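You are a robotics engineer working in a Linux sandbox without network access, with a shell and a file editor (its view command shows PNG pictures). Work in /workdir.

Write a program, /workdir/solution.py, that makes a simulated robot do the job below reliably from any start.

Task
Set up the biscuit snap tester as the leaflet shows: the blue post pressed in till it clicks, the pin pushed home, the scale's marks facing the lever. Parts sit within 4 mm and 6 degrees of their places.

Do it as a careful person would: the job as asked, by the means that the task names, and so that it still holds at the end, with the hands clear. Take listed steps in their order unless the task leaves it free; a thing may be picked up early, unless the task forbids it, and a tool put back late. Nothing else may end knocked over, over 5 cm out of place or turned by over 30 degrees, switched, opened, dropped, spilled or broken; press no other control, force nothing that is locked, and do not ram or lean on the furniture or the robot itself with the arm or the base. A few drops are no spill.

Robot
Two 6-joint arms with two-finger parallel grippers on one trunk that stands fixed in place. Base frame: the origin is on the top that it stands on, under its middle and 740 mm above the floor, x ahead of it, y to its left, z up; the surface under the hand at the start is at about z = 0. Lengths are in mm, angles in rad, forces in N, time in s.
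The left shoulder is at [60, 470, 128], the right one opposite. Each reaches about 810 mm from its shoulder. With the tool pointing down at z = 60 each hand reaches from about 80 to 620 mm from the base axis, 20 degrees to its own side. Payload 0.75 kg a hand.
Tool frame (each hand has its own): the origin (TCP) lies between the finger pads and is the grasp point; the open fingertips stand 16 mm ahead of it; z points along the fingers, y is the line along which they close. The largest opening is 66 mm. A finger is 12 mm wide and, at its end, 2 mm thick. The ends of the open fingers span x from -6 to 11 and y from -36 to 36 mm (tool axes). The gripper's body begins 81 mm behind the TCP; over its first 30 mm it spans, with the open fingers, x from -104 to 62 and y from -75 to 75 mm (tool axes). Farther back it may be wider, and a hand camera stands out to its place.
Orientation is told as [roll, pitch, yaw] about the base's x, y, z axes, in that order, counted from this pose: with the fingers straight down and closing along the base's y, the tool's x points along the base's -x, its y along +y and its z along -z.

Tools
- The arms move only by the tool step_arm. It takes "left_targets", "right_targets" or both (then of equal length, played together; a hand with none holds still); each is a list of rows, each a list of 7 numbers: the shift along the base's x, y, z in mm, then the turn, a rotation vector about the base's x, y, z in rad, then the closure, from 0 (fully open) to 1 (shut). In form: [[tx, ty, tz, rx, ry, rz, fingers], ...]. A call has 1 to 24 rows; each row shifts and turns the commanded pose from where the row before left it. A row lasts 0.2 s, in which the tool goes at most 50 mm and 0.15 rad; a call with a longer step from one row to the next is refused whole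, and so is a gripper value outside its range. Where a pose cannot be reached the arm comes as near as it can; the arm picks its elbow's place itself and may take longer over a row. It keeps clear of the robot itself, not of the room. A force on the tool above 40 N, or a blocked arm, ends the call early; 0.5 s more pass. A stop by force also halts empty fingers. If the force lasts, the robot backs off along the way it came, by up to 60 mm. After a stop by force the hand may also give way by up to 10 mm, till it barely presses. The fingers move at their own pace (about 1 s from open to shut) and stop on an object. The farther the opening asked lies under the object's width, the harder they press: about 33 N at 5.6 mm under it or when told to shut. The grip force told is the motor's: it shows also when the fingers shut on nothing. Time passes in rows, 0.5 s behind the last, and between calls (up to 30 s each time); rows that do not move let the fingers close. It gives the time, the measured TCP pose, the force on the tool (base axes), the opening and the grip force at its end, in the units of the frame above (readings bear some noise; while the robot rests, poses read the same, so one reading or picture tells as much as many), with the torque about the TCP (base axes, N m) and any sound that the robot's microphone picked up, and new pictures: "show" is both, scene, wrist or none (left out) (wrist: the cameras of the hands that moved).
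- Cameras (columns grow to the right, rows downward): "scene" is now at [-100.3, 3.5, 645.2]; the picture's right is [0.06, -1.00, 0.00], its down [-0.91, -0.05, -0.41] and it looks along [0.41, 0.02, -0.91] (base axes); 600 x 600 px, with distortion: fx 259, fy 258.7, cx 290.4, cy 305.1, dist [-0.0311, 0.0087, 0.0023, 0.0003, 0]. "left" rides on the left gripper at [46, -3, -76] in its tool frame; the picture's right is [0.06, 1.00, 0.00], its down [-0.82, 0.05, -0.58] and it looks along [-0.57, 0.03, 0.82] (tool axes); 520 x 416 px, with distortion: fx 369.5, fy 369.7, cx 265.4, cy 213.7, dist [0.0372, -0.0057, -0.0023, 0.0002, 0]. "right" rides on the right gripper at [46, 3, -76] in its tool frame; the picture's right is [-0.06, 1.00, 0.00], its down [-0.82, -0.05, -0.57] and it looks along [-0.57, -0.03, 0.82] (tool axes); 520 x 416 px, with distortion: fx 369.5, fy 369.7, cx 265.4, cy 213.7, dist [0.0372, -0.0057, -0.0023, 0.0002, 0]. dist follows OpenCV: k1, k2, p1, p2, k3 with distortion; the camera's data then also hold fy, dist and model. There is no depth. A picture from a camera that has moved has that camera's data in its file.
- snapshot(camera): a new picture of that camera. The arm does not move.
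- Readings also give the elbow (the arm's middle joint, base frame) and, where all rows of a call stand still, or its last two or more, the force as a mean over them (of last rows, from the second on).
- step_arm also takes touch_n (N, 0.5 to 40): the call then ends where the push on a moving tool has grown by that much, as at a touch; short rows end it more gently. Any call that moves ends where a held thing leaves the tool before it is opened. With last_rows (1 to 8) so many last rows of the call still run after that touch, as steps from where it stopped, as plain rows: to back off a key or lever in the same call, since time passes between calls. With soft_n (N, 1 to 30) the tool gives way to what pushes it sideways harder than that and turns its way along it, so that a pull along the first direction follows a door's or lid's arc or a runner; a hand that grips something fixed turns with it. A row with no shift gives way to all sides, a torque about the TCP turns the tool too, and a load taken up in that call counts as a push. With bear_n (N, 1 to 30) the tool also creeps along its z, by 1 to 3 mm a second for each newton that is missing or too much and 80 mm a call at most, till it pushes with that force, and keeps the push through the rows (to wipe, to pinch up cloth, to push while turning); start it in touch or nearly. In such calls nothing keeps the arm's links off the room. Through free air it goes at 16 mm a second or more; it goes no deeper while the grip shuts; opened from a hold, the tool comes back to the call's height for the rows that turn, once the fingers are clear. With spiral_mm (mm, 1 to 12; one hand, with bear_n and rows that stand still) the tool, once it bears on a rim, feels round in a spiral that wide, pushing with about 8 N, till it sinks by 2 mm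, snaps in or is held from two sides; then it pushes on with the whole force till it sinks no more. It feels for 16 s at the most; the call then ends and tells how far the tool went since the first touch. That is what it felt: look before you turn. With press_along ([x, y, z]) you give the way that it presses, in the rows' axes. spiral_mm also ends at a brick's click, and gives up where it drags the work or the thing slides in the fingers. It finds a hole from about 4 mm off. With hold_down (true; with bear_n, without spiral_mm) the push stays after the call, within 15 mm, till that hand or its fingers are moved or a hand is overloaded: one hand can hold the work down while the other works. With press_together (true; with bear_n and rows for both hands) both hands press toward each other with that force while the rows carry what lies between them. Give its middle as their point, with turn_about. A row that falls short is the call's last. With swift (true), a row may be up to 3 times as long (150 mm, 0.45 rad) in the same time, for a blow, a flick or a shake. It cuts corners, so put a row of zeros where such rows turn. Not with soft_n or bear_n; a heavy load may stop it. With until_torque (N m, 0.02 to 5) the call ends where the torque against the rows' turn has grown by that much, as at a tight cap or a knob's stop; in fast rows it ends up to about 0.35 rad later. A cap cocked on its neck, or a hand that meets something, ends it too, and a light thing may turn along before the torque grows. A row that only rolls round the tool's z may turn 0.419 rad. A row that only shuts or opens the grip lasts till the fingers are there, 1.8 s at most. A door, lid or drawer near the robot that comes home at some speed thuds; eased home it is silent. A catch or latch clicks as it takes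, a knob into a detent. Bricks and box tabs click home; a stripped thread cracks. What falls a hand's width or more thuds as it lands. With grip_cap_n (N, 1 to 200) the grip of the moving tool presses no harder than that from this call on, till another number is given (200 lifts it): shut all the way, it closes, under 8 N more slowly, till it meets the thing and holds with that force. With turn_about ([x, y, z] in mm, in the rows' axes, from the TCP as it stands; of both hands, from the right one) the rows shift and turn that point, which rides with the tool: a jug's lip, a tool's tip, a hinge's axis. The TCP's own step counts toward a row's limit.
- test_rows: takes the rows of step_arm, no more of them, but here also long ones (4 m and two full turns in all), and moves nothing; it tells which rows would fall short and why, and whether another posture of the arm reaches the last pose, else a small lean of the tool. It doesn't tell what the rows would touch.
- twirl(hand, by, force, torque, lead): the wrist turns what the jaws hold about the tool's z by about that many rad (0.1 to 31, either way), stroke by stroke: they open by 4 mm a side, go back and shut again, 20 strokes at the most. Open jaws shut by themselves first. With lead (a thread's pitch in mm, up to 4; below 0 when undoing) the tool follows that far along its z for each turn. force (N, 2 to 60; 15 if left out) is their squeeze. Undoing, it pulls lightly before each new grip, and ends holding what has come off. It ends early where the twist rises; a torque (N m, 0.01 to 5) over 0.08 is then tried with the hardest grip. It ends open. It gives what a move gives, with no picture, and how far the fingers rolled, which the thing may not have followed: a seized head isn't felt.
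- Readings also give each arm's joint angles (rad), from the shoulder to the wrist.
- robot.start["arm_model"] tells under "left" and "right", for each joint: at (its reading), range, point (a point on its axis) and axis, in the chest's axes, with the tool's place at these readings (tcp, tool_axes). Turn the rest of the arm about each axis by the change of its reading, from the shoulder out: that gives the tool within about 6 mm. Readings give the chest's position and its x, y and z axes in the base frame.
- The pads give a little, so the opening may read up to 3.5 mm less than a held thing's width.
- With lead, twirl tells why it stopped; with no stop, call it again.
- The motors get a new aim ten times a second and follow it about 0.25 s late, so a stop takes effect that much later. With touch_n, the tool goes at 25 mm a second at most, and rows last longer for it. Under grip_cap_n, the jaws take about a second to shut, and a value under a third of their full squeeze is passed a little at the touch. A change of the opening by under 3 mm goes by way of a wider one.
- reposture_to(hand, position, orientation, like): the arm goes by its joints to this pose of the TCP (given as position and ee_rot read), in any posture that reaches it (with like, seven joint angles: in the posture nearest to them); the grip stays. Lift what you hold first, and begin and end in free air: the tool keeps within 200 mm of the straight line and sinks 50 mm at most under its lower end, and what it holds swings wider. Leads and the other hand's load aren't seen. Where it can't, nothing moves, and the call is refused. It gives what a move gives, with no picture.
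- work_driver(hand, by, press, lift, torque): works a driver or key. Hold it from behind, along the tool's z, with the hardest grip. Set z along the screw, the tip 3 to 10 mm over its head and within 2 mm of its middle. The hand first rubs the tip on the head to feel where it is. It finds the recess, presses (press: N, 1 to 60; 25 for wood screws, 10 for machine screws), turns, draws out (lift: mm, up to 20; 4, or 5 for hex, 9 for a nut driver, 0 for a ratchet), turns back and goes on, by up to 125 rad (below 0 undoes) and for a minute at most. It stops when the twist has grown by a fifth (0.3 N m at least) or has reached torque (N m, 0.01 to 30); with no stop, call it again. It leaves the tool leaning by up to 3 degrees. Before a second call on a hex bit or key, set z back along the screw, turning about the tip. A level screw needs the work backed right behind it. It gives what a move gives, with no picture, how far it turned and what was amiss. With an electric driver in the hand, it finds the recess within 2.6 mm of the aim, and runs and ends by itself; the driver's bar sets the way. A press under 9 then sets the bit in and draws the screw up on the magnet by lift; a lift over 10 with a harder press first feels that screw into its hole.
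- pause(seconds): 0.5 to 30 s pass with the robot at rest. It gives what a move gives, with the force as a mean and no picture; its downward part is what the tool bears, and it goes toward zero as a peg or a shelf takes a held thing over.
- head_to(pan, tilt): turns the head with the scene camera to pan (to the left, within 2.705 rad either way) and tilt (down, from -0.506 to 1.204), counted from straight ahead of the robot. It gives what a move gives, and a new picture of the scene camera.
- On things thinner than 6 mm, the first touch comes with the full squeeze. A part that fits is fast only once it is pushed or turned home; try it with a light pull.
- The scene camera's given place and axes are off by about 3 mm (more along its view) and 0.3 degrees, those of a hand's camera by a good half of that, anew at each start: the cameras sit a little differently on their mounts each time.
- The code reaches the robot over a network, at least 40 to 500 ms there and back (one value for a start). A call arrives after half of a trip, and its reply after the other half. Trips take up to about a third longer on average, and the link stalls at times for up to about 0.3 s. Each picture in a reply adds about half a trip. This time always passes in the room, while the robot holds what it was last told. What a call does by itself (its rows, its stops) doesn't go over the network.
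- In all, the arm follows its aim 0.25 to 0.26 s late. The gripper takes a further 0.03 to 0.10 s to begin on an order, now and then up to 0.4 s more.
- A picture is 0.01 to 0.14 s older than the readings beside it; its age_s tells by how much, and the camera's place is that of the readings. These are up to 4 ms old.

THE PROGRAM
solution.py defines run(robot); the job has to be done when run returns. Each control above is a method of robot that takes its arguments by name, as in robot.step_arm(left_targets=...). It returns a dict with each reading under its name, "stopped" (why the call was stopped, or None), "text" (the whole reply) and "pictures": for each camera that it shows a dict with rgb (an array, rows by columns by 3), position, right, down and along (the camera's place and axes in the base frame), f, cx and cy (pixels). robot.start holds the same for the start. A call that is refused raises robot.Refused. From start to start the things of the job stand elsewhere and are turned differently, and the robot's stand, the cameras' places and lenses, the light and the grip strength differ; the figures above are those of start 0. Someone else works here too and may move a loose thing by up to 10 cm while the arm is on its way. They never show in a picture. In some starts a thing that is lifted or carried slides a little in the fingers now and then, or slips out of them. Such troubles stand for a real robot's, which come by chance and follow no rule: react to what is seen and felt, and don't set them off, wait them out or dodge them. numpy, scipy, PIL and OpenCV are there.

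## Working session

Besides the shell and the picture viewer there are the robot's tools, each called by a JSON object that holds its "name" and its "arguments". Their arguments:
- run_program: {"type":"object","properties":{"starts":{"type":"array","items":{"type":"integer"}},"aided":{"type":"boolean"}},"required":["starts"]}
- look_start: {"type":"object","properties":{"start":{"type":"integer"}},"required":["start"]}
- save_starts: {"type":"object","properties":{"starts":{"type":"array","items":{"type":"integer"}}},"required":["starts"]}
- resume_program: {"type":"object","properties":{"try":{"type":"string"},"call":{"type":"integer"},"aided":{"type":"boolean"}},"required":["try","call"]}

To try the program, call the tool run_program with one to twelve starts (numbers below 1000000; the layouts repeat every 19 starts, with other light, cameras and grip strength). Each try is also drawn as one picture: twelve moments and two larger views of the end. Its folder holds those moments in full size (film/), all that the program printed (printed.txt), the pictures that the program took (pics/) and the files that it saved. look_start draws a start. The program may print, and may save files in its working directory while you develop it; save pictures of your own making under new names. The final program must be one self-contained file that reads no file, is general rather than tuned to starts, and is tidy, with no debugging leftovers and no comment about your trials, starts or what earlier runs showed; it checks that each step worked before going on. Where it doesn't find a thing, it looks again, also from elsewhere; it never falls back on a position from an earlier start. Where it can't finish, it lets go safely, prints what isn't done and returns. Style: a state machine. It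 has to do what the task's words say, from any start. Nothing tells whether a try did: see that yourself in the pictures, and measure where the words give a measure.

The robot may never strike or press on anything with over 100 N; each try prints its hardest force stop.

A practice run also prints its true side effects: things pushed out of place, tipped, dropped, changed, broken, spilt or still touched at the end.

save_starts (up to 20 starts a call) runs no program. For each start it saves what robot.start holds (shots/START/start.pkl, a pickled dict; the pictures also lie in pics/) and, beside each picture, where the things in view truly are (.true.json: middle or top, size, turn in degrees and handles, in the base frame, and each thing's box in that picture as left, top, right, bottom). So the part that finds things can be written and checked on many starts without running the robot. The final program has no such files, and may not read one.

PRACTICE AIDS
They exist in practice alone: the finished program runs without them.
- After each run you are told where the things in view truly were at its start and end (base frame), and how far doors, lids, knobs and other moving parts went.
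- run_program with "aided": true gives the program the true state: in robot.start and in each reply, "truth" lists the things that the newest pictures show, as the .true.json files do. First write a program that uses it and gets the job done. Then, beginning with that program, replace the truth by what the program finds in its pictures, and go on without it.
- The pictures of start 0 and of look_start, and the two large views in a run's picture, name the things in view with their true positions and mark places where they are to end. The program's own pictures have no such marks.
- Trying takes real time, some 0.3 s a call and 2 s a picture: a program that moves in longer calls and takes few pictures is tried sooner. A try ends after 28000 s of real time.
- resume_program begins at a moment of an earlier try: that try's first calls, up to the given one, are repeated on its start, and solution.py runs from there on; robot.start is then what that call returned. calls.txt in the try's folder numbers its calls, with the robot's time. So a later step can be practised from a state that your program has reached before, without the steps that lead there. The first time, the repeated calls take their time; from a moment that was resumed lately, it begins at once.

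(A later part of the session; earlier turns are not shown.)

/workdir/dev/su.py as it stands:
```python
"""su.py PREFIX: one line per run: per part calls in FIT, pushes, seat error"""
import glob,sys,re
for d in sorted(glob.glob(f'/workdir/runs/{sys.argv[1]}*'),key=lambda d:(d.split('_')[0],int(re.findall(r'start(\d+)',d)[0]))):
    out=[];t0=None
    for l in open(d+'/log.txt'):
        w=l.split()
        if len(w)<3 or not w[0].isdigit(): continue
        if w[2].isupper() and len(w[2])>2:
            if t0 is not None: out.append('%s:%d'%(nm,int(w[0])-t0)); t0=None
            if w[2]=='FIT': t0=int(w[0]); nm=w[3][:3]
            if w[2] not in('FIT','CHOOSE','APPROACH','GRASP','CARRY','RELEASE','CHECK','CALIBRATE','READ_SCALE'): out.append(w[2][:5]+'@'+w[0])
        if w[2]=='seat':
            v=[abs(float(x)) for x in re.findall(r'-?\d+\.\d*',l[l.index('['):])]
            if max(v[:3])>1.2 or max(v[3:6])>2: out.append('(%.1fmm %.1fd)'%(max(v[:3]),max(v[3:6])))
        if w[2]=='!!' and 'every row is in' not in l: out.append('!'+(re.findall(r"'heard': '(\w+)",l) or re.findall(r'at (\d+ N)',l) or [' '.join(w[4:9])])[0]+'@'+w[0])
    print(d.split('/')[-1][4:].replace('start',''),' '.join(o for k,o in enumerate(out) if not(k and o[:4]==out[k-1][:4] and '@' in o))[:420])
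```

{"name": "run_program", "arguments": {"starts": [150,151,152,153,154,155,156,157,158,159,160,165]}}

```text
start 150: the program ran to its end; ended at 1037 s after 457 calls; force stops 0; side effects: none; picture: runs/039_start150/film.png
truly, at the start (base frame, mm): tester base middle [220.0, 136.0, 10.0], turned -98.0 degrees; guide post middle [373.0, 383.0, 43.0], turned -61.0 degrees; biscuit support middle [206.0, 485.0, 23.0], turned 146.0 degrees; biscuit support middle [374.0, 160.0, 23.0], turned -141.0 degrees; crumb cup middle [577.0, 453.0, 14.0], turned 63.0 degrees; scale plate middle [41.0, 318.0, 50.0], turned -62.0 degrees; finger biscuit middle [404.0, 462.0, 19.0], turned -65.0 degrees; lever arm middle [356.0, -179.0, 37.0], turned -89.0 degrees; pivot pin middle [288.0, -112.0, 34.0], turned -89.0 degrees; weight carrier middle [203.0, -389.0, 30.0], turned 28.0 degrees; large weight middle [398.0, 20.0, 6.0], turned -70.0 degrees; medium weight middle [163.0, -303.0, 6.0], turned -5.0 degrees; small weight middle [204.0, -127.0, 5.0], turned -48.0 degrees; pivot post middle [251.0, 385.0, 44.0], turned 167.0 degrees; lever holder middle [320.0, -176.0, 20.0], turned -89.0 degrees; leaflet middle [592.0, 158.0, 133.0], turned -89.0 degrees
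truly, at the end (base frame, mm): tester base middle [220.0, 136.0, 10.0], turned -98.0 degrees; guide post middle [211.0, 68.0, 51.0], turned 82.0 degrees; biscuit support middle [250.0, 132.0, 30.0], turned -98.0 degrees; biscuit support middle [189.0, 140.0, 31.0], turned -98.0 degrees; crumb cup middle [220.0, 136.0, 22.0], turned 82.0 degrees; scale plate middle [248.0, 13.0, 58.0], turned -98.0 degrees; finger biscuit middle [220.0, 135.0, 53.0], turned -98.0 degrees; lever arm middle [222.0, 147.0, 74.0], turned -98.0 degrees; pivot pin middle [229.0, 251.0, 81.0], turned -97.0 degrees; weight carrier middle [205.0, 18.0, 105.0], turned -124.0 degrees; large weight middle [205.0, 18.0, 97.0], turned -47.0 degrees; medium weight middle [205.0, 17.0, 109.0], turned 141.0 degrees; small weight middle [205.0, 17.0, 120.0], turned -69.0 degrees; pivot post middle [236.0, 250.0, 52.0], turned 82.0 degrees; biscuit rest middle [405.0, 462.0, 7.0], turned -65.0 degrees; lever holder middle [320.0, -176.0, 20.0], turned -89.0 degrees
The tester is set up.
calls 457 pics 85 sim 1036.5 cpu 223 real 1684

start 151: the program ran to its end; ended at 982 s after 443 calls; force stops 0; side effects: none; picture: runs/039_start151/film.png
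truly, at the start (base frame, mm): tester base middle [277.0, 16.0, 10.0], turned -85.0 degrees; guide post middle [389.0, 331.0, 43.0], turned -114.0 degrees; biscuit support middle [482.0, 272.0, 23.0], turned 43.0 degrees; biscuit support middle [120.0, 71.0, 23.0], turned -74.0 degrees; crumb cup middle [161.0, 235.0, 14.0], turned 124.0 degrees; scale plate middle [434.0, 59.0, 50.0], turned -73.0 degrees; finger biscuit middle [365.0, 405.0, 19.0], turned -92.0 degrees; lever arm middle [418.0, -357.0, 37.0], turned -87.0 degrees; pivot pin middle [348.0, -293.0, 34.0], turned -87.0 degrees; weight carrier middle [308.0, -204.0, 30.0], turned 106.0 degrees; large weight middle [405.0, -124.0, 6.0], turned 61.0 degrees; medium weight middle [213.0, -232.0, 6.0], turned -70.0 degrees; small weight middle [423.0, -5.0, 5.0], turned -12.0 degrees; pivot post middle [480.0, 370.0, 44.0], turned -161.0 degrees; leaflet middle [589.0, -91.0, 133.0], turned -96.0 degrees; biscuit rest middle [365.0, 405.0, 7.0], turned -92.0 degrees
truly, at the end (base frame, mm): tester base middle [278.0, 17.0, 10.0], turned -86.0 degrees; guide post middle [282.0, -51.0, 51.0], turned -86.0 degrees; biscuit support middle [247.0, 15.0, 31.0], turned 94.0 degrees; crumb cup middle [278.0, 17.0, 22.0], turned -86.0 degrees; scale plate middle [330.0, -97.0, 58.0], turned -86.0 degrees; finger biscuit middle [276.0, 17.0, 53.0], turned -86.0 degrees; lever arm middle [276.0, 29.0, 74.0], turned -86.0 degrees; pivot pin middle [264.0, 132.0, 81.0], turned -86.0 degrees; weight carrier middle [284.0, -100.0, 105.0], turned -177.0 degrees; large weight middle [284.0, -100.0, 97.0], turned -49.0 degrees; medium weight middle [284.0, -101.0, 109.0], turned 109.0 degrees; small weight middle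 [284.0, -100.0, 120.0], turned -118.0 degrees; pivot post middle [269.0, 132.0, 52.0], turned -86.0 degrees; biscuit rest middle [365.0, 405.0, 7.0], turned -92.0 degrees; lever holder middle [383.0, -356.0, 20.0], turned -87.0 degrees
The tester is set up.
calls 443 pics 91 sim 982.2 cpu 199 real 1529

start 152: the program ran to its end; ended at 1141 s after 485 calls; force stops 0; side effects: none; picture: runs/039_start152/film.png
truly, at the start (base frame, mm): tester base middle [142.0, 114.0, 10.0], turned -90.0 degrees; guide post middle [254.0, 361.0, 43.0], turned -101.0 degrees; biscuit support middle [394.0, 80.0, 23.0], turned 74.0 degrees; biscuit support middle [20.0, 326.0, 23.0], turned -27.0 degrees; crumb cup middle [319.0, 475.0, 14.0], turned -33.0 degrees; scale plate middle [357.0, 176.0, 50.0], turned -26.0 degrees; finger biscuit middle [448.0, 392.0, 19.0], turned -118.0 degrees; lever arm middle [362.0, -353.0, 37.0], turned -91.0 degrees; pivot pin middle [297.0, -284.0, 34.0], turned -91.0 degrees; weight carrier middle [585.0, -231.0, 30.0], turned -54.0 degrees; large weight middle [294.0, 31.0, 6.0], turned 49.0 degrees; medium weight middle [250.0, -148.0, 6.0], turned 94.0 degrees; small weight middle [314.0, -88.0, 5.0], turned 36.0 degrees; pivot post middle [409.0, 307.0, 44.0], turned -92.0 degrees; leaflet middle [603.0, 78.0, 133.0], turned -93.0 degrees; biscuit rest middle [448.0, 392.0, 7.0], turned -118.0 degrees
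truly, at the end (base frame, mm): tester base middle [142.0, 114.0, 10.0], turned -90.0 degrees; guide post middle [141.0, 47.0, 51.0], turned 89.0 degrees; biscuit support middle [173.0, 114.0, 30.0], turned 90.0 degrees; biscuit support middle [111.0, 115.0, 31.0], turned 90.0 degrees; crumb cup middle [142.0, 114.0, 22.0], turned 89.0 degrees; scale plate middle [185.0, -4.0, 58.0], turned -90.0 degrees; finger biscuit middle [142.0, 115.0, 53.0], turned 89.0 degrees; lever arm middle [142.0, 125.0, 74.0], turned -91.0 degrees; pivot pin middle [137.0, 229.0, 81.0], turned -91.0 degrees; weight carrier middle [139.0, -5.0, 105.0], turned -41.0 degrees; large weight middle [139.0, -4.0, 97.0], turned 101.0 degrees; medium weight middle [139.0, -5.0, 109.0], turned -39.0 degrees; small weight middle [139.0, -5.0, 120.0], turned -124.0 degrees; pivot post middle [143.0, 229.0, 52.0], turned 90.0 degrees; lever holder middle [327.0, -349.0, 20.0], turned -91.0 degrees; biscuit rest middle [448.0, 392.0, 7.0], turned -118.0 degrees
The tester is set up.
calls 485 pics 101 sim 1140.7 cpu 249 real 1777

start 153: the program ran to its end; ended at 1082 s after 489 calls; force stops 0; side effects: none; picture: runs/039_start153/film.png
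truly, at the start (base frame, mm): tester base middle [294.0, 111.0, 10.0], turned -144.0 degrees; guide post middle [373.0, 427.0, 43.0], turned -85.0 degrees; biscuit support middle [212.0, 560.0, 23.0], turned -114.0 degrees; biscuit support middle [609.0, 464.0, 23.0], turned -92.0 degrees; crumb cup middle [216.0, 351.0, 14.0], turned 144.0 degrees; scale plate middle [461.0, 482.0, 50.0], turned -108.0 degrees; finger biscuit middle [366.0, 543.0, 19.0], turned -85.0 degrees; lever arm middle [441.0, -241.0, 37.0], turned -83.0 degrees; pivot pin middle [368.0, -181.0, 34.0], turned -83.0 degrees; weight carrier middle [341.0, -416.0, 30.0], turned -168.0 degrees; large weight middle [221.0, -99.0, 6.0], turned -57.0 degrees; medium weight middle [114.0, -120.0, 6.0], turned -8.0 degrees; small weight middle [126.0, -317.0, 5.0], turned -62.0 degrees; pivot post middle [404.0, 287.0, 44.0], turned 0.0 degrees; lever holder middle [406.0, -242.0, 20.0], turned -83.0 degrees; leaflet middle [604.0, 112.0, 133.0], turned -90.0 degrees
truly, at the end (base frame, mm): tester base middle [294.0, 111.0, 10.0], turned -144.0 degrees; guide post middle [239.0, 71.0, 51.0], turned 37.0 degrees; biscuit support middle [275.0, 136.0, 31.0], turned 37.0 degrees; biscuit support middle [312.0, 86.0, 31.0], turned -143.0 degrees; crumb cup middle [293.0, 111.0, 22.0], turned 36.0 degrees; scale plate middle [225.0, 6.0, 58.0], turned -144.0 degrees; finger biscuit middle [293.0, 111.0, 53.0], turned -144.0 degrees; lever arm middle [303.0, 117.0, 74.0], turned -143.0 degrees; pivot pin middle [383.0, 183.0, 81.0], turned -144.0 degrees; weight carrier middle [199.0, 40.0, 105.0], turned 158.0 degrees; large weight middle [199.0, 40.0, 97.0], turned -31.0 degrees; medium weight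 middle [199.0, 40.0, 109.0], turned -97.0 degrees; small weight middle [199.0, 40.0, 120.0], turned 127.0 degrees; pivot post middle [386.0, 179.0, 52.0], turned -144.0 degrees; biscuit rest middle [366.0, 543.0, 7.0], turned -85.0 degrees; lever holder middle [406.0, -242.0, 20.0], turned -83.0 degrees
The tester is set up.
calls 489 pics 95 sim 1081.9 cpu 241 real 1739

start 154: the program ran to its end; ended at 935 s after 418 calls; force stops 0; side effects: none; picture: runs/039_start154/film.png
truly, at the start (base frame, mm): tester base middle [225.0, -64.0, 10.0], turned -97.0 degrees; guide post middle [297.0, 243.0, 43.0], turned -63.0 degrees; biscuit support middle [356.0, 68.0, 23.0], turned 83.0 degrees; biscuit support middle [425.0, 457.0, 23.0], turned 5.0 degrees; crumb cup middle [141.0, 298.0, 14.0], turned 89.0 degrees; scale plate middle [193.0, 159.0, 50.0], turned -179.0 degrees; finger biscuit middle [341.0, 374.0, 19.0], turned -77.0 degrees; lever arm middle [369.0, -376.0, 37.0], turned -77.0 degrees; pivot pin middle [289.0, -324.0, 34.0], turned -77.0 degrees; weight carrier middle [403.0, -13.0, 30.0], turned -30.0 degrees; large weight middle [176.0, -349.0, 6.0], turned 82.0 degrees; medium weight middle [514.0, -325.0, 6.0], turned 16.0 degrees; small weight middle [575.0, -246.0, 5.0], turned 171.0 degrees; pivot post middle [275.0, 181.0, 44.0], turned -10.0 degrees; biscuit rest middle [341.0, 374.0, 7.0], turned -77.0 degrees; leaflet middle [574.0, 119.0, 133.0], turned -85.0 degrees
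truly, at the end (base frame, mm): tester base middle [225.0, -64.0, 10.0], turned -97.0 degrees; guide post middle [217.0, -131.0, 51.0], turned -97.0 degrees; biscuit support middle [256.0, -67.0, 31.0], turned 83.0 degrees; biscuit support middle [195.0, -60.0, 30.0], turned 83.0 degrees; crumb cup middle [226.0, -64.0, 22.0], turned -97.0 degrees; scale plate middle [255.0, -186.0, 58.0], turned -97.0 degrees; finger biscuit middle [224.0, -63.0, 53.0], turned -97.0 degrees; lever arm middle [226.0, -52.0, 74.0], turned -97.0 degrees; pivot pin middle [234.0, 52.0, 81.0], turned -97.0 degrees; weight carrier middle [211.0, -180.0, 105.0], turned 18.0 degrees; large weight middle [210.0, -180.0, 97.0], turned 167.0 degrees; medium weight middle [211.0, -180.0, 109.0], turned -130.0 degrees; small weight middle [211.0, -180.0, 120.0], turned 106.0 degrees; pivot post middle [239.0, 51.0, 52.0], turned 83.0 degrees; lever holder middle [334.0, -381.0, 20.0], turned -77.0 degrees; biscuit rest middle [341.0, 374.0, 7.0], turned -77.0 degrees
The tester is set up.
calls 418 pics 86 sim 935.4 cpu 196 real 1469

start 155: the program ran to its end; ended at 1159 s after 499 calls; force stops 0; side effects: none; picture: runs/039_start155/film.png
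truly, at the start (base frame, mm): tester base middle [205.0, 48.0, 10.0], turned 109.0 degrees; guide post middle [219.0, 288.0, 43.0], turned -127.0 degrees; biscuit support middle [369.0, 2.0, 23.0], turned 70.0 degrees; biscuit support middle [57.0, 263.0, 23.0], turned -65.0 degrees; crumb cup middle [325.0, 561.0, 14.0], turned -153.0 degrees; scale plate middle [250.0, 557.0, 50.0], turned 62.0 degrees; finger biscuit middle [260.0, 445.0, 19.0], turned -99.0 degrees; lever arm middle [354.0, -315.0, 37.0], turned -92.0 degrees; pivot pin middle [291.0, -244.0, 34.0], turned -92.0 degrees; weight carrier middle [111.0, -326.0, 30.0], turned 136.0 degrees; large weight middle [452.0, -261.0, 6.0], turned 29.0 degrees; medium weight middle [152.0, -163.0, 6.0], turned 134.0 degrees; small weight middle [209.0, -153.0, 5.0], turned -6.0 degrees; pivot post middle [360.0, 323.0, 44.0], turned -17.0 degrees; leaflet middle [523.0, 12.0, 133.0], turned -82.0 degrees; lever holder middle [320.0, -310.0, 20.0], turned -92.0 degrees
truly, at the end (base frame, mm): tester base middle [205.0, 48.0, 10.0], turned 108.0 degrees; guide post middle [184.0, 113.0, 51.0], turned 109.0 degrees; biscuit support middle [176.0, 38.0, 31.0], turned -72.0 degrees; biscuit support middle [235.0, 58.0, 31.0], turned -71.0 degrees; crumb cup middle [206.0, 49.0, 22.0], turned 108.0 degrees; scale plate middle [126.0, 146.0, 58.0], turned 109.0 degrees; finger biscuit middle [206.0, 48.0, 53.0], turned 108.0 degrees; lever arm middle [209.0, 37.0, 74.0], turned 108.0 degrees; pivot pin middle [247.0, -60.0, 81.0], turned 108.0 degrees; weight carrier middle [168.0, 160.0, 105.0], turned -69.0 degrees; large weight middle [168.0, 160.0, 97.0], turned -143.0 degrees; medium weight middle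 [169.0, 160.0, 109.0], turned 6.0 degrees; small weight middle [168.0, 160.0, 120.0], turned 64.0 degrees; pivot post middle [242.0, -61.0, 52.0], turned -72.0 degrees; biscuit rest middle [260.0, 445.0, 7.0], turned -99.0 degrees; lever holder middle [320.0, -310.0, 20.0], turned -92.0 degrees
The tester is set up.
calls 499 pics 97 sim 1159.0 cpu 245 real 1799

start 156: the program ran to its end; ended at 1041 s after 445 calls; force stops 0; side effects: none; picture: runs/039_start156/film.png
truly, at the start (base frame, mm): tester base middle [323.0, 7.0, 10.0], turned -103.0 degrees; guide post middle [329.0, 262.0, 43.0], turned -127.0 degrees; biscuit support middle [415.0, 285.0, 23.0], turned 172.0 degrees; biscuit support middle [77.0, 269.0, 23.0], turned -139.0 degrees; crumb cup middle [197.0, 318.0, 14.0], turned -134.0 degrees; scale plate middle [341.0, 321.0, 50.0], turned -139.0 degrees; finger biscuit middle [327.0, 451.0, 19.0], turned -77.0 degrees; lever arm middle [465.0, -352.0, 37.0], turned -115.0 degrees; pivot pin middle [434.0, -262.0, 34.0], turned -115.0 degrees; weight carrier middle [139.0, -253.0, 30.0], turned -10.0 degrees; large weight middle [166.0, -98.0, 6.0], turned -151.0 degrees; medium weight middle [215.0, -218.0, 6.0], turned -132.0 degrees; small weight middle [80.0, -93.0, 5.0], turned 60.0 degrees; pivot post middle [478.0, 326.0, 44.0], turned 81.0 degrees; leaflet middle [550.0, 21.0, 133.0], turned -95.0 degrees; lever holder middle [435.0, -334.0, 20.0], turned -115.0 degrees
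truly, at the end (base frame, mm): tester base middle [323.0, 7.0, 10.0], turned -103.0 degrees; guide post middle [307.0, -59.0, 51.0], turned 77.0 degrees; biscuit support middle [353.0, 0.0, 31.0], turned 77.0 degrees; biscuit support middle [292.0, 14.0, 30.0], turned 77.0 degrees; crumb cup middle [323.0, 6.0, 22.0], turned 77.0 degrees; scale plate middle [339.0, -118.0, 58.0], turned -103.0 degrees; finger biscuit middle [324.0, 7.0, 53.0], turned -103.0 degrees; lever arm middle [325.0, 18.0, 74.0], turned -103.0 degrees; pivot pin middle [343.0, 120.0, 81.0], turned -102.0 degrees; weight carrier middle [295.0, -108.0, 105.0], turned 37.0 degrees; large weight middle [295.0, -108.0, 97.0], turned -156.0 degrees; medium weight middle [295.0, -108.0, 109.0], turned 77.0 degrees; small weight middle [295.0, -108.0, 120.0], turned 12.0 degrees; pivot post middle [349.0, 119.0, 52.0], turned -103.0 degrees; biscuit rest middle [327.0, 451.0, 7.0], turned -77.0 degrees; lever holder middle [435.0, -334.0, 20.0], turned -115.0 degrees
The tester is set up.
calls 445 pics 93 sim 1040.5 cpu 215 real 1624

start 157: the program ran to its end; ended at 1452 s after 578 calls; force stops 0; side effects: none; picture: runs/039_start157/film.png
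truly, at the start (base frame, mm): tester base middle [256.0, -76.0, 10.0], turned 86.0 degrees; guide post middle [285.0, 291.0, 43.0], turned -73.0 degrees; biscuit support middle [262.0, 146.0, 23.0], turned 31.0 degrees; biscuit support middle [560.0, 203.0, 23.0], turned 16.0 degrees; crumb cup middle [419.0, 139.0, 14.0], turned -44.0 degrees; scale plate middle [592.0, 264.0, 50.0], turned 19.0 degrees; finger biscuit middle [309.0, 390.0, 19.0], turned -93.0 degrees; lever arm middle [347.0, -451.0, 37.0], turned -94.0 degrees; pivot pin middle [286.0, -379.0, 34.0], turned -94.0 degrees; weight carrier middle [232.0, -555.0, 28.0], turned -141.0 degrees; large weight middle [375.0, -183.0, 6.0], turned -87.0 degrees; medium weight middle [194.0, -465.0, 6.0], turned 175.0 degrees; small weight middle [403.0, -13.0, 5.0], turned 118.0 degrees; pivot post middle [236.0, 209.0, 44.0], turned 12.0 degrees; leaflet middle [602.0, -68.0, 133.0], turned -90.0 degrees; lever holder middle [313.0, -446.0, 20.0], turned -94.0 degrees
truly, at the end (base frame, mm): tester base middle [256.0, -76.0, 10.0], turned 86.0 degrees; guide post middle [260.0, -8.0, 51.0], turned 87.0 degrees; biscuit support middle [225.0, -74.0, 31.0], turned 86.0 degrees; biscuit support middle [287.0, -78.0, 31.0], turned -94.0 degrees; crumb cup middle [256.0, -76.0, 22.0], turned -94.0 degrees; scale plate middle [220.0, 45.0, 58.0], turned 86.0 degrees; finger biscuit middle [256.0, -75.0, 53.0], turned -94.0 degrees; lever arm middle [255.0, -87.0, 74.0], turned 87.0 degrees; pivot pin middle [254.0, -191.0, 81.0], turned 86.0 degrees; weight carrier middle [262.0, 42.0, 105.0], turned 115.0 degrees; large weight middle [262.0, 42.0, 97.0], turned -149.0 degrees; medium weight middle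 [262.0, 42.0, 109.0], turned 36.0 degrees; small weight middle [262.0, 42.0, 120.0], turned -161.0 degrees; pivot post middle [249.0, -191.0, 52.0], turned 86.0 degrees; lever holder middle [313.0, -446.0, 20.0], turned -94.0 degrees; biscuit rest middle [309.0, 390.0, 7.0], turned -93.0 degrees
The tester is set up.
calls 578 pics 117 sim 1451.5 cpu 296 real 2014

start 158: the program ran to its end; ended at 1056 s after 504 calls; force stops 0; side effects: none; picture: runs/039_start158/film.png
truly, at the start (base frame, mm): tester base middle [362.0, 66.0, 10.0], turned -79.0 degrees; guide post middle [275.0, 409.0, 43.0], turned -62.0 degrees; biscuit support middle [148.0, 228.0, 23.0], turned 7.0 degrees; biscuit support middle [223.0, 194.0, 23.0], turned -145.0 degrees; crumb cup middle [92.0, 298.0, 14.0], turned -139.0 degrees; scale plate middle [357.0, 334.0, 50.0], turned -14.0 degrees; finger biscuit middle [476.0, 376.0, 19.0], turned -70.0 degrees; lever arm middle [416.0, -254.0, 37.0], turned -87.0 degrees; pivot pin middle [347.0, -189.0, 34.0], turned -87.0 degrees; weight carrier middle [305.0, -332.0, 28.0], turned 141.0 degrees; large weight middle [165.0, 84.0, 6.0], turned -50.0 degrees; medium weight middle [174.0, -219.0, 6.0], turned 34.0 degrees; small weight middle [150.0, -361.0, 5.0], turned 12.0 degrees; pivot post middle [435.0, 292.0, 44.0], turned -34.0 degrees; lever holder middle [381.0, -253.0, 20.0], turned -87.0 degrees; leaflet middle [605.0, 60.0, 133.0], turned -92.0 degrees
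truly, at the end (base frame, mm): tester base middle [362.0, 66.0, 10.0], turned -79.0 degrees; guide post middle [375.0, -1.0, 51.0], turned 101.0 degrees; biscuit support middle [331.0, 60.0, 30.0], turned -79.0 degrees; crumb cup middle [362.0, 66.0, 22.0], turned 101.0 degrees; scale plate middle [429.0, -41.0, 58.0], turned -79.0 degrees; finger biscuit middle [363.0, 65.0, 53.0], turned -79.0 degrees; lever arm middle [359.0, 77.0, 74.0], turned -79.0 degrees; pivot pin middle [333.0, 178.0, 81.0], turned -79.0 degrees; weight carrier middle [383.0, -51.0, 105.0], turned 64.0 degrees; large weight middle [383.0, -51.0, 97.0], turned -59.0 degrees; medium weight middle [383.0, -52.0, 109.0], turned -52.0 degrees; small weight middle [383.0, -52.0, 120.0], turned 58.0 degrees; pivot post middle [339.0, 179.0, 52.0], turned -79.0 degrees; biscuit rest middle [476.0, 376.0, 7.0], turned -70.0 degrees; lever holder middle [381.0, -253.0, 20.0], turned -87.0 degrees
The tester is set up.
calls 504 pics 96 sim 1056.3 cpu 218 real 1637

start 159: the program ran to its end; ended at 1343 s after 574 calls; force stops 0; side effects: none; picture: runs/039_start159/film.png
truly, at the start (base frame, mm): tester base middle [287.0, 62.0, 10.0], turned 87.0 degrees; guide post middle [139.0, 182.0, 8.0], turned -124.0 degrees; biscuit support middle [392.0, 282.0, 23.0], turned -85.0 degrees; biscuit support middle [82.0, 247.0, 23.0], turned 161.0 degrees; crumb cup middle [331.0, 421.0, 14.0], turned -15.0 degrees; scale plate middle [429.0, 350.0, 50.0], turned -130.0 degrees; finger biscuit middle [266.0, 339.0, 19.0], turned -91.0 degrees; lever arm middle [309.0, -415.0, 37.0], turned -96.0 degrees; pivot pin middle [252.0, -340.0, 34.0], turned -96.0 degrees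; weight carrier middle [76.0, -177.0, 30.0], turned -19.0 degrees; large weight middle [106.0, -329.0, 6.0], turned -160.0 degrees; medium weight middle [332.0, -207.0, 6.0], turned 144.0 degrees; small weight middle [403.0, -144.0, 5.0], turned 35.0 degrees; pivot post middle [210.0, 213.0, 13.0], turned 51.0 degrees; biscuit rest middle [266.0, 339.0, 7.0], turned -91.0 degrees; leaflet middle [552.0, -83.0, 133.0], turned -86.0 degrees
truly, at the end (base frame, mm): tester base middle [287.0, 62.0, 10.0], turned 87.0 degrees; guide post middle [290.0, 130.0, 51.0], turned 87.0 degrees; biscuit support middle [255.0, 64.0, 31.0], turned -93.0 degrees; crumb cup middle [287.0, 62.0, 22.0], turned -93.0 degrees; scale plate middle [249.0, 182.0, 58.0], turned 87.0 degrees; finger biscuit middle [286.0, 62.0, 53.0], turned 87.0 degrees; lever arm middle [286.0, 49.0, 74.0], turned 87.0 degrees; pivot pin middle [285.0, -54.0, 81.0], turned 87.0 degrees; weight carrier middle [293.0, 179.0, 105.0], turned -100.0 degrees; large weight middle [293.0, 179.0, 97.0], turned -119.0 degrees; medium weight middle [293.0, 178.0, 109.0], turned -68.0 degrees; small weight middle [293.0, 178.0, 120.0], turned -8.0 degrees; pivot post middle [280.0, -53.0, 52.0], turned 87.0 degrees; lever holder middle [275.0, -408.0, 20.0], turned -96.0 degrees; biscuit rest middle [266.0, 339.0, 7.0], turned -91.0 degrees
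The tester is set up.
calls 574 pics 112 sim 1342.7 cpu 325 real 2043

start 160: the program ran to its end; ended at 1079 s after 482 calls; force stops 0; side effects: none; picture: runs/039_start160/film.png
truly, at the start (base frame, mm): tester base middle [234.0, 11.0, 10.0], turned 148.0 degrees; guide post middle [418.0, 279.0, 43.0], turned -104.0 degrees; biscuit support middle [370.0, 188.0, 23.0], turned 121.0 degrees; biscuit support middle [297.0, 213.0, 23.0], turned 151.0 degrees; crumb cup middle [63.0, 254.0, 14.0], turned -137.0 degrees; scale plate middle [339.0, 290.0, 50.0], turned 34.0 degrees; finger biscuit middle [376.0, 422.0, 19.0], turned -61.0 degrees; lever arm middle [488.0, -350.0, 37.0], turned -74.0 degrees; pivot pin middle [406.0, -302.0, 34.0], turned -74.0 degrees; weight carrier middle [241.0, -402.0, 30.0], turned -5.0 degrees; large weight middle [245.0, -199.0, 6.0], turned 79.0 degrees; medium weight middle [292.0, -299.0, 6.0], turned -12.0 degrees; small weight middle [443.0, -129.0, 5.0], turned -4.0 degrees; pivot post middle [239.0, 326.0, 44.0], turned 40.0 degrees; leaflet middle [600.0, 50.0, 133.0], turned -90.0 degrees; lever holder middle [453.0, -356.0, 20.0], turned -74.0 degrees
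truly, at the end (base frame, mm): tester base middle [234.0, 11.0, 10.0], turned 148.0 degrees; guide post middle [176.0, 46.0, 51.0], turned 149.0 degrees; biscuit support middle [218.0, -15.0, 31.0], turned -32.0 degrees; biscuit support middle [251.0, 37.0, 31.0], turned -32.0 degrees; crumb cup middle [234.0, 11.0, 22.0], turned -32.0 degrees; scale plate middle [110.0, 35.0, 58.0], turned 148.0 degrees; finger biscuit middle [234.0, 10.0, 53.0], turned 149.0 degrees; lever arm middle [244.0, 4.0, 74.0], turned 149.0 degrees; pivot pin middle [335.0, -45.0, 81.0], turned 148.0 degrees; weight carrier middle [132.0, 71.0, 105.0], turned -99.0 degrees; large weight middle [132.0, 71.0, 97.0], turned -2.0 degrees; medium weight middle [133.0, 71.0, 109.0], turned -4.0 degrees; small weight middle [132.0, 71.0, 120.0], turned 137.0 degrees; pivot post middle [332.0, -50.0, 52.0], turned 148.0 degrees; biscuit rest middle [376.0, 422.0, 7.0], turned -61.0 degrees; lever holder middle [453.0, -356.0, 20.0], turned -74.0 degrees
The tester is set up.
calls 482 pics 91 sim 1079.1 cpu 237 real 1698

start 165: the program ran to its end; ended at 1131 s after 478 calls; force stops 0; side effects: none; picture: runs/039_start165/film.png
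truly, at the start (base frame, mm): tester base middle [314.0, -30.0, 10.0], turned -88.0 degrees; guide post middle [290.0, 183.0, 43.0], turned -67.0 degrees; biscuit support middle [439.0, 248.0, 23.0], turned -13.0 degrees; biscuit support middle [383.0, 228.0, 23.0], turned -55.0 degrees; crumb cup middle [21.0, 293.0, 14.0], turned 6.0 degrees; scale plate middle [439.0, -16.0, 50.0], turned -156.0 degrees; finger biscuit middle [395.0, 347.0, 19.0], turned -96.0 degrees; lever arm middle [288.0, -358.0, 37.0], turned -73.0 degrees; pivot pin middle [206.0, -311.0, 34.0], turned -73.0 degrees; weight carrier middle [199.0, -460.0, 28.0], turned 113.0 degrees; large weight middle [152.0, -89.0, 6.0], turned -47.0 degrees; medium weight middle [547.0, -224.0, 6.0], turned 125.0 degrees; small weight middle [167.0, -162.0, 5.0], turned 92.0 degrees; pivot post middle [220.0, 246.0, 44.0], turned 111.0 degrees; leaflet middle [605.0, 76.0, 133.0], turned -93.0 degrees; lever holder middle [254.0, -365.0, 20.0], turned -73.0 degrees
truly, at the end (base frame, mm): tester base middle [314.0, -30.0, 10.0], turned -88.0 degrees; guide post middle [317.0, -99.0, 51.0], turned -88.0 degrees; biscuit support middle [284.0, -31.0, 31.0], turned -87.0 degrees; biscuit support middle [345.0, -29.0, 31.0], turned -88.0 degrees; crumb cup middle [314.0, -30.0, 22.0], turned -88.0 degrees; scale plate middle [363.0, -146.0, 58.0], turned -88.0 degrees; finger biscuit middle [314.0, -30.0, 53.0], turned -87.0 degrees; lever arm middle [313.0, -18.0, 74.0], turned -88.0 degrees; pivot pin middle [304.0, 85.0, 81.0], turned -88.0 degrees; weight carrier middle [318.0, -149.0, 105.0], turned -2.0 degrees; large weight middle [318.0, -148.0, 97.0], turned 20.0 degrees; medium weight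 middle [318.0, -148.0, 109.0], turned 94.0 degrees; small weight middle [318.0, -149.0, 120.0], turned -77.0 degrees; pivot post middle [310.0, 85.0, 52.0], turned 92.0 degrees; lever holder middle [254.0, -365.0, 20.0], turned -73.0 degrees; biscuit rest middle [395.0, 347.0, 7.0], turned -96.0 degrees
The tester is set up.
calls 478 pics 97 sim 1131.0 cpu 291 real 1837
```

```bash
cd /workdir; export OMP_NUM_THREADS=1 OPENBLAS_NUM_THREADS=1; rm -rf runs/039*/pics; cd dev; python3 su.py 039 | cut -c1-260; grep -c "pop" ../runs/039*/log.txt | tr '\n' ' '
```

```text
150 SURVE@0 cup:8 sup:10 sup:10 gui:9 !snap@137 piv:8 bis:5 lev:21 pin:19 sca:10 car:9 lar:34 med:18 sma:29 FINIS@453
151 SURVE@0 SEEK@11 cup:8 sup:10 sup:10 gui:12 !snap@141 piv:8 bis:5 lev:18 !pop@238 !snap@239 pin:40 sca:8 car:11 lar:21 med:15 sma:12 FINIS@439
152 SURVE@0 SEEK@7 cup:9 sup:10 sup:11 gui:9 !snap@172 piv:8 bis:8 lev:17 SET_D@253 pin:16 sca:10 car:11 lar:24 med:17 sma:10 FINIS@481
153 SURVE@0 cup:11 sup:9 sup:10 gui:9 !snap@145 piv:9 bis:7 lev:16 SET_D@225 pin:15 sca:9 car:11 lar:30 !stopped in row 9 (right@392 RECOV@392 SEEK@395 med:20 sma:18 FINIS@485
154 SURVE@0 cup:9 sup:11 sup:11 gui:11 !snap@149 piv:11 bis:5 lev:17 pin:15 sca:11 car:10 lar:19 med:12 sma:11 FINIS@414
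155 SURVE@0 cup:8 sup:9 sup:12 gui:10 !snap@146 piv:11 bis:4 lev:18 pin:24 sca:12 SET_D@314 SEEK@328 SURVE@330 car:10 SET_D@376 !None {'left hand would fall@386 lar:18 med:15 sma:17 FINIS@494
156 SURVE@0 cup:9 sup:9 sup:10 gui:12 !snap@148 piv:11 bis:7 lev:14 pin:15 SET_D@261 sca:10 SEEK@303 SURVE@305 car:10 lar:21 med:18 sma:13 FINIS@441
157 SURVE@0 SEEK@7 cup:10 !stopped in row 8 (left@94 RECOV@94 SEEK@97 SET_D@112 sup:14 sup:12 gui:9 SET_D@230 !snap@261 piv:9 bis:5 lev:17 pin:21 (1.6mm 0.7d) pin:3 sca:9 car:8 SEEK@452 lar:28 !None {'right hand would fall@500 med:23 sma:11 FINIS@574
158 SURVE@0 cup:10 sup:10 sup:10 gui:15 !snap@150 piv:11 bis:5 !stopped in row 1 (right@198 RECOV@198 SEEK@201 lev:22 SET_D@254 pin:23 (1.3mm 0.8d) sca:9 car:13 lar:21 med:18 !None {'right hand would fall@452 SEEK@458 sma:16 FINIS@500
159 SURVE@0 cup:10 sup:9 sup:9 SET_D@99 gui:9 SET_D@147 !snap@184 piv:8 bis:5 lev:18 pin:22 (2.2mm 0.6d) pin:3 sca:10 car:10 SET_D@383 lar:19 SET_D@457 med:15 SET_D@523 sma:14 FINIS@570
160 SURVE@0 cup:9 sup:12 sup:9 gui:10 !snap@150 piv:11 bis:8 lev:21 SET_D@241 pin:22 sca:11 car:10 lar:23 med:26 sma:12 FINIS@478
165 SURVE@0 cup:9 sup:9 sup:8 gui:13 !snap@145 piv:10 bis:8 lev:33 pin:19 SEEK@270 sca:10 SEEK@304 SURVE@306 SET_D@322 car:10 lar:23 med:14 sma:21 FINIS@474
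../runs/039_start150/log.txt:0 ../runs/039_start151/log.txt:1 ../runs/039_start152/log.txt:0 ../runs/039_start153/log.txt:0 ../runs/039_start154/log.txt:0 ../runs/039_start155/log.txt:0 ../runs/039_start156/log.txt:0 ../runs/039_start157/log.txt:0 ../runs/039_start158/log.txt:0 ../runs/039_start159/log.txt:0 ../runs/039_start160/log.txt:0 ../runs/039_start165/log.txt:0 
```

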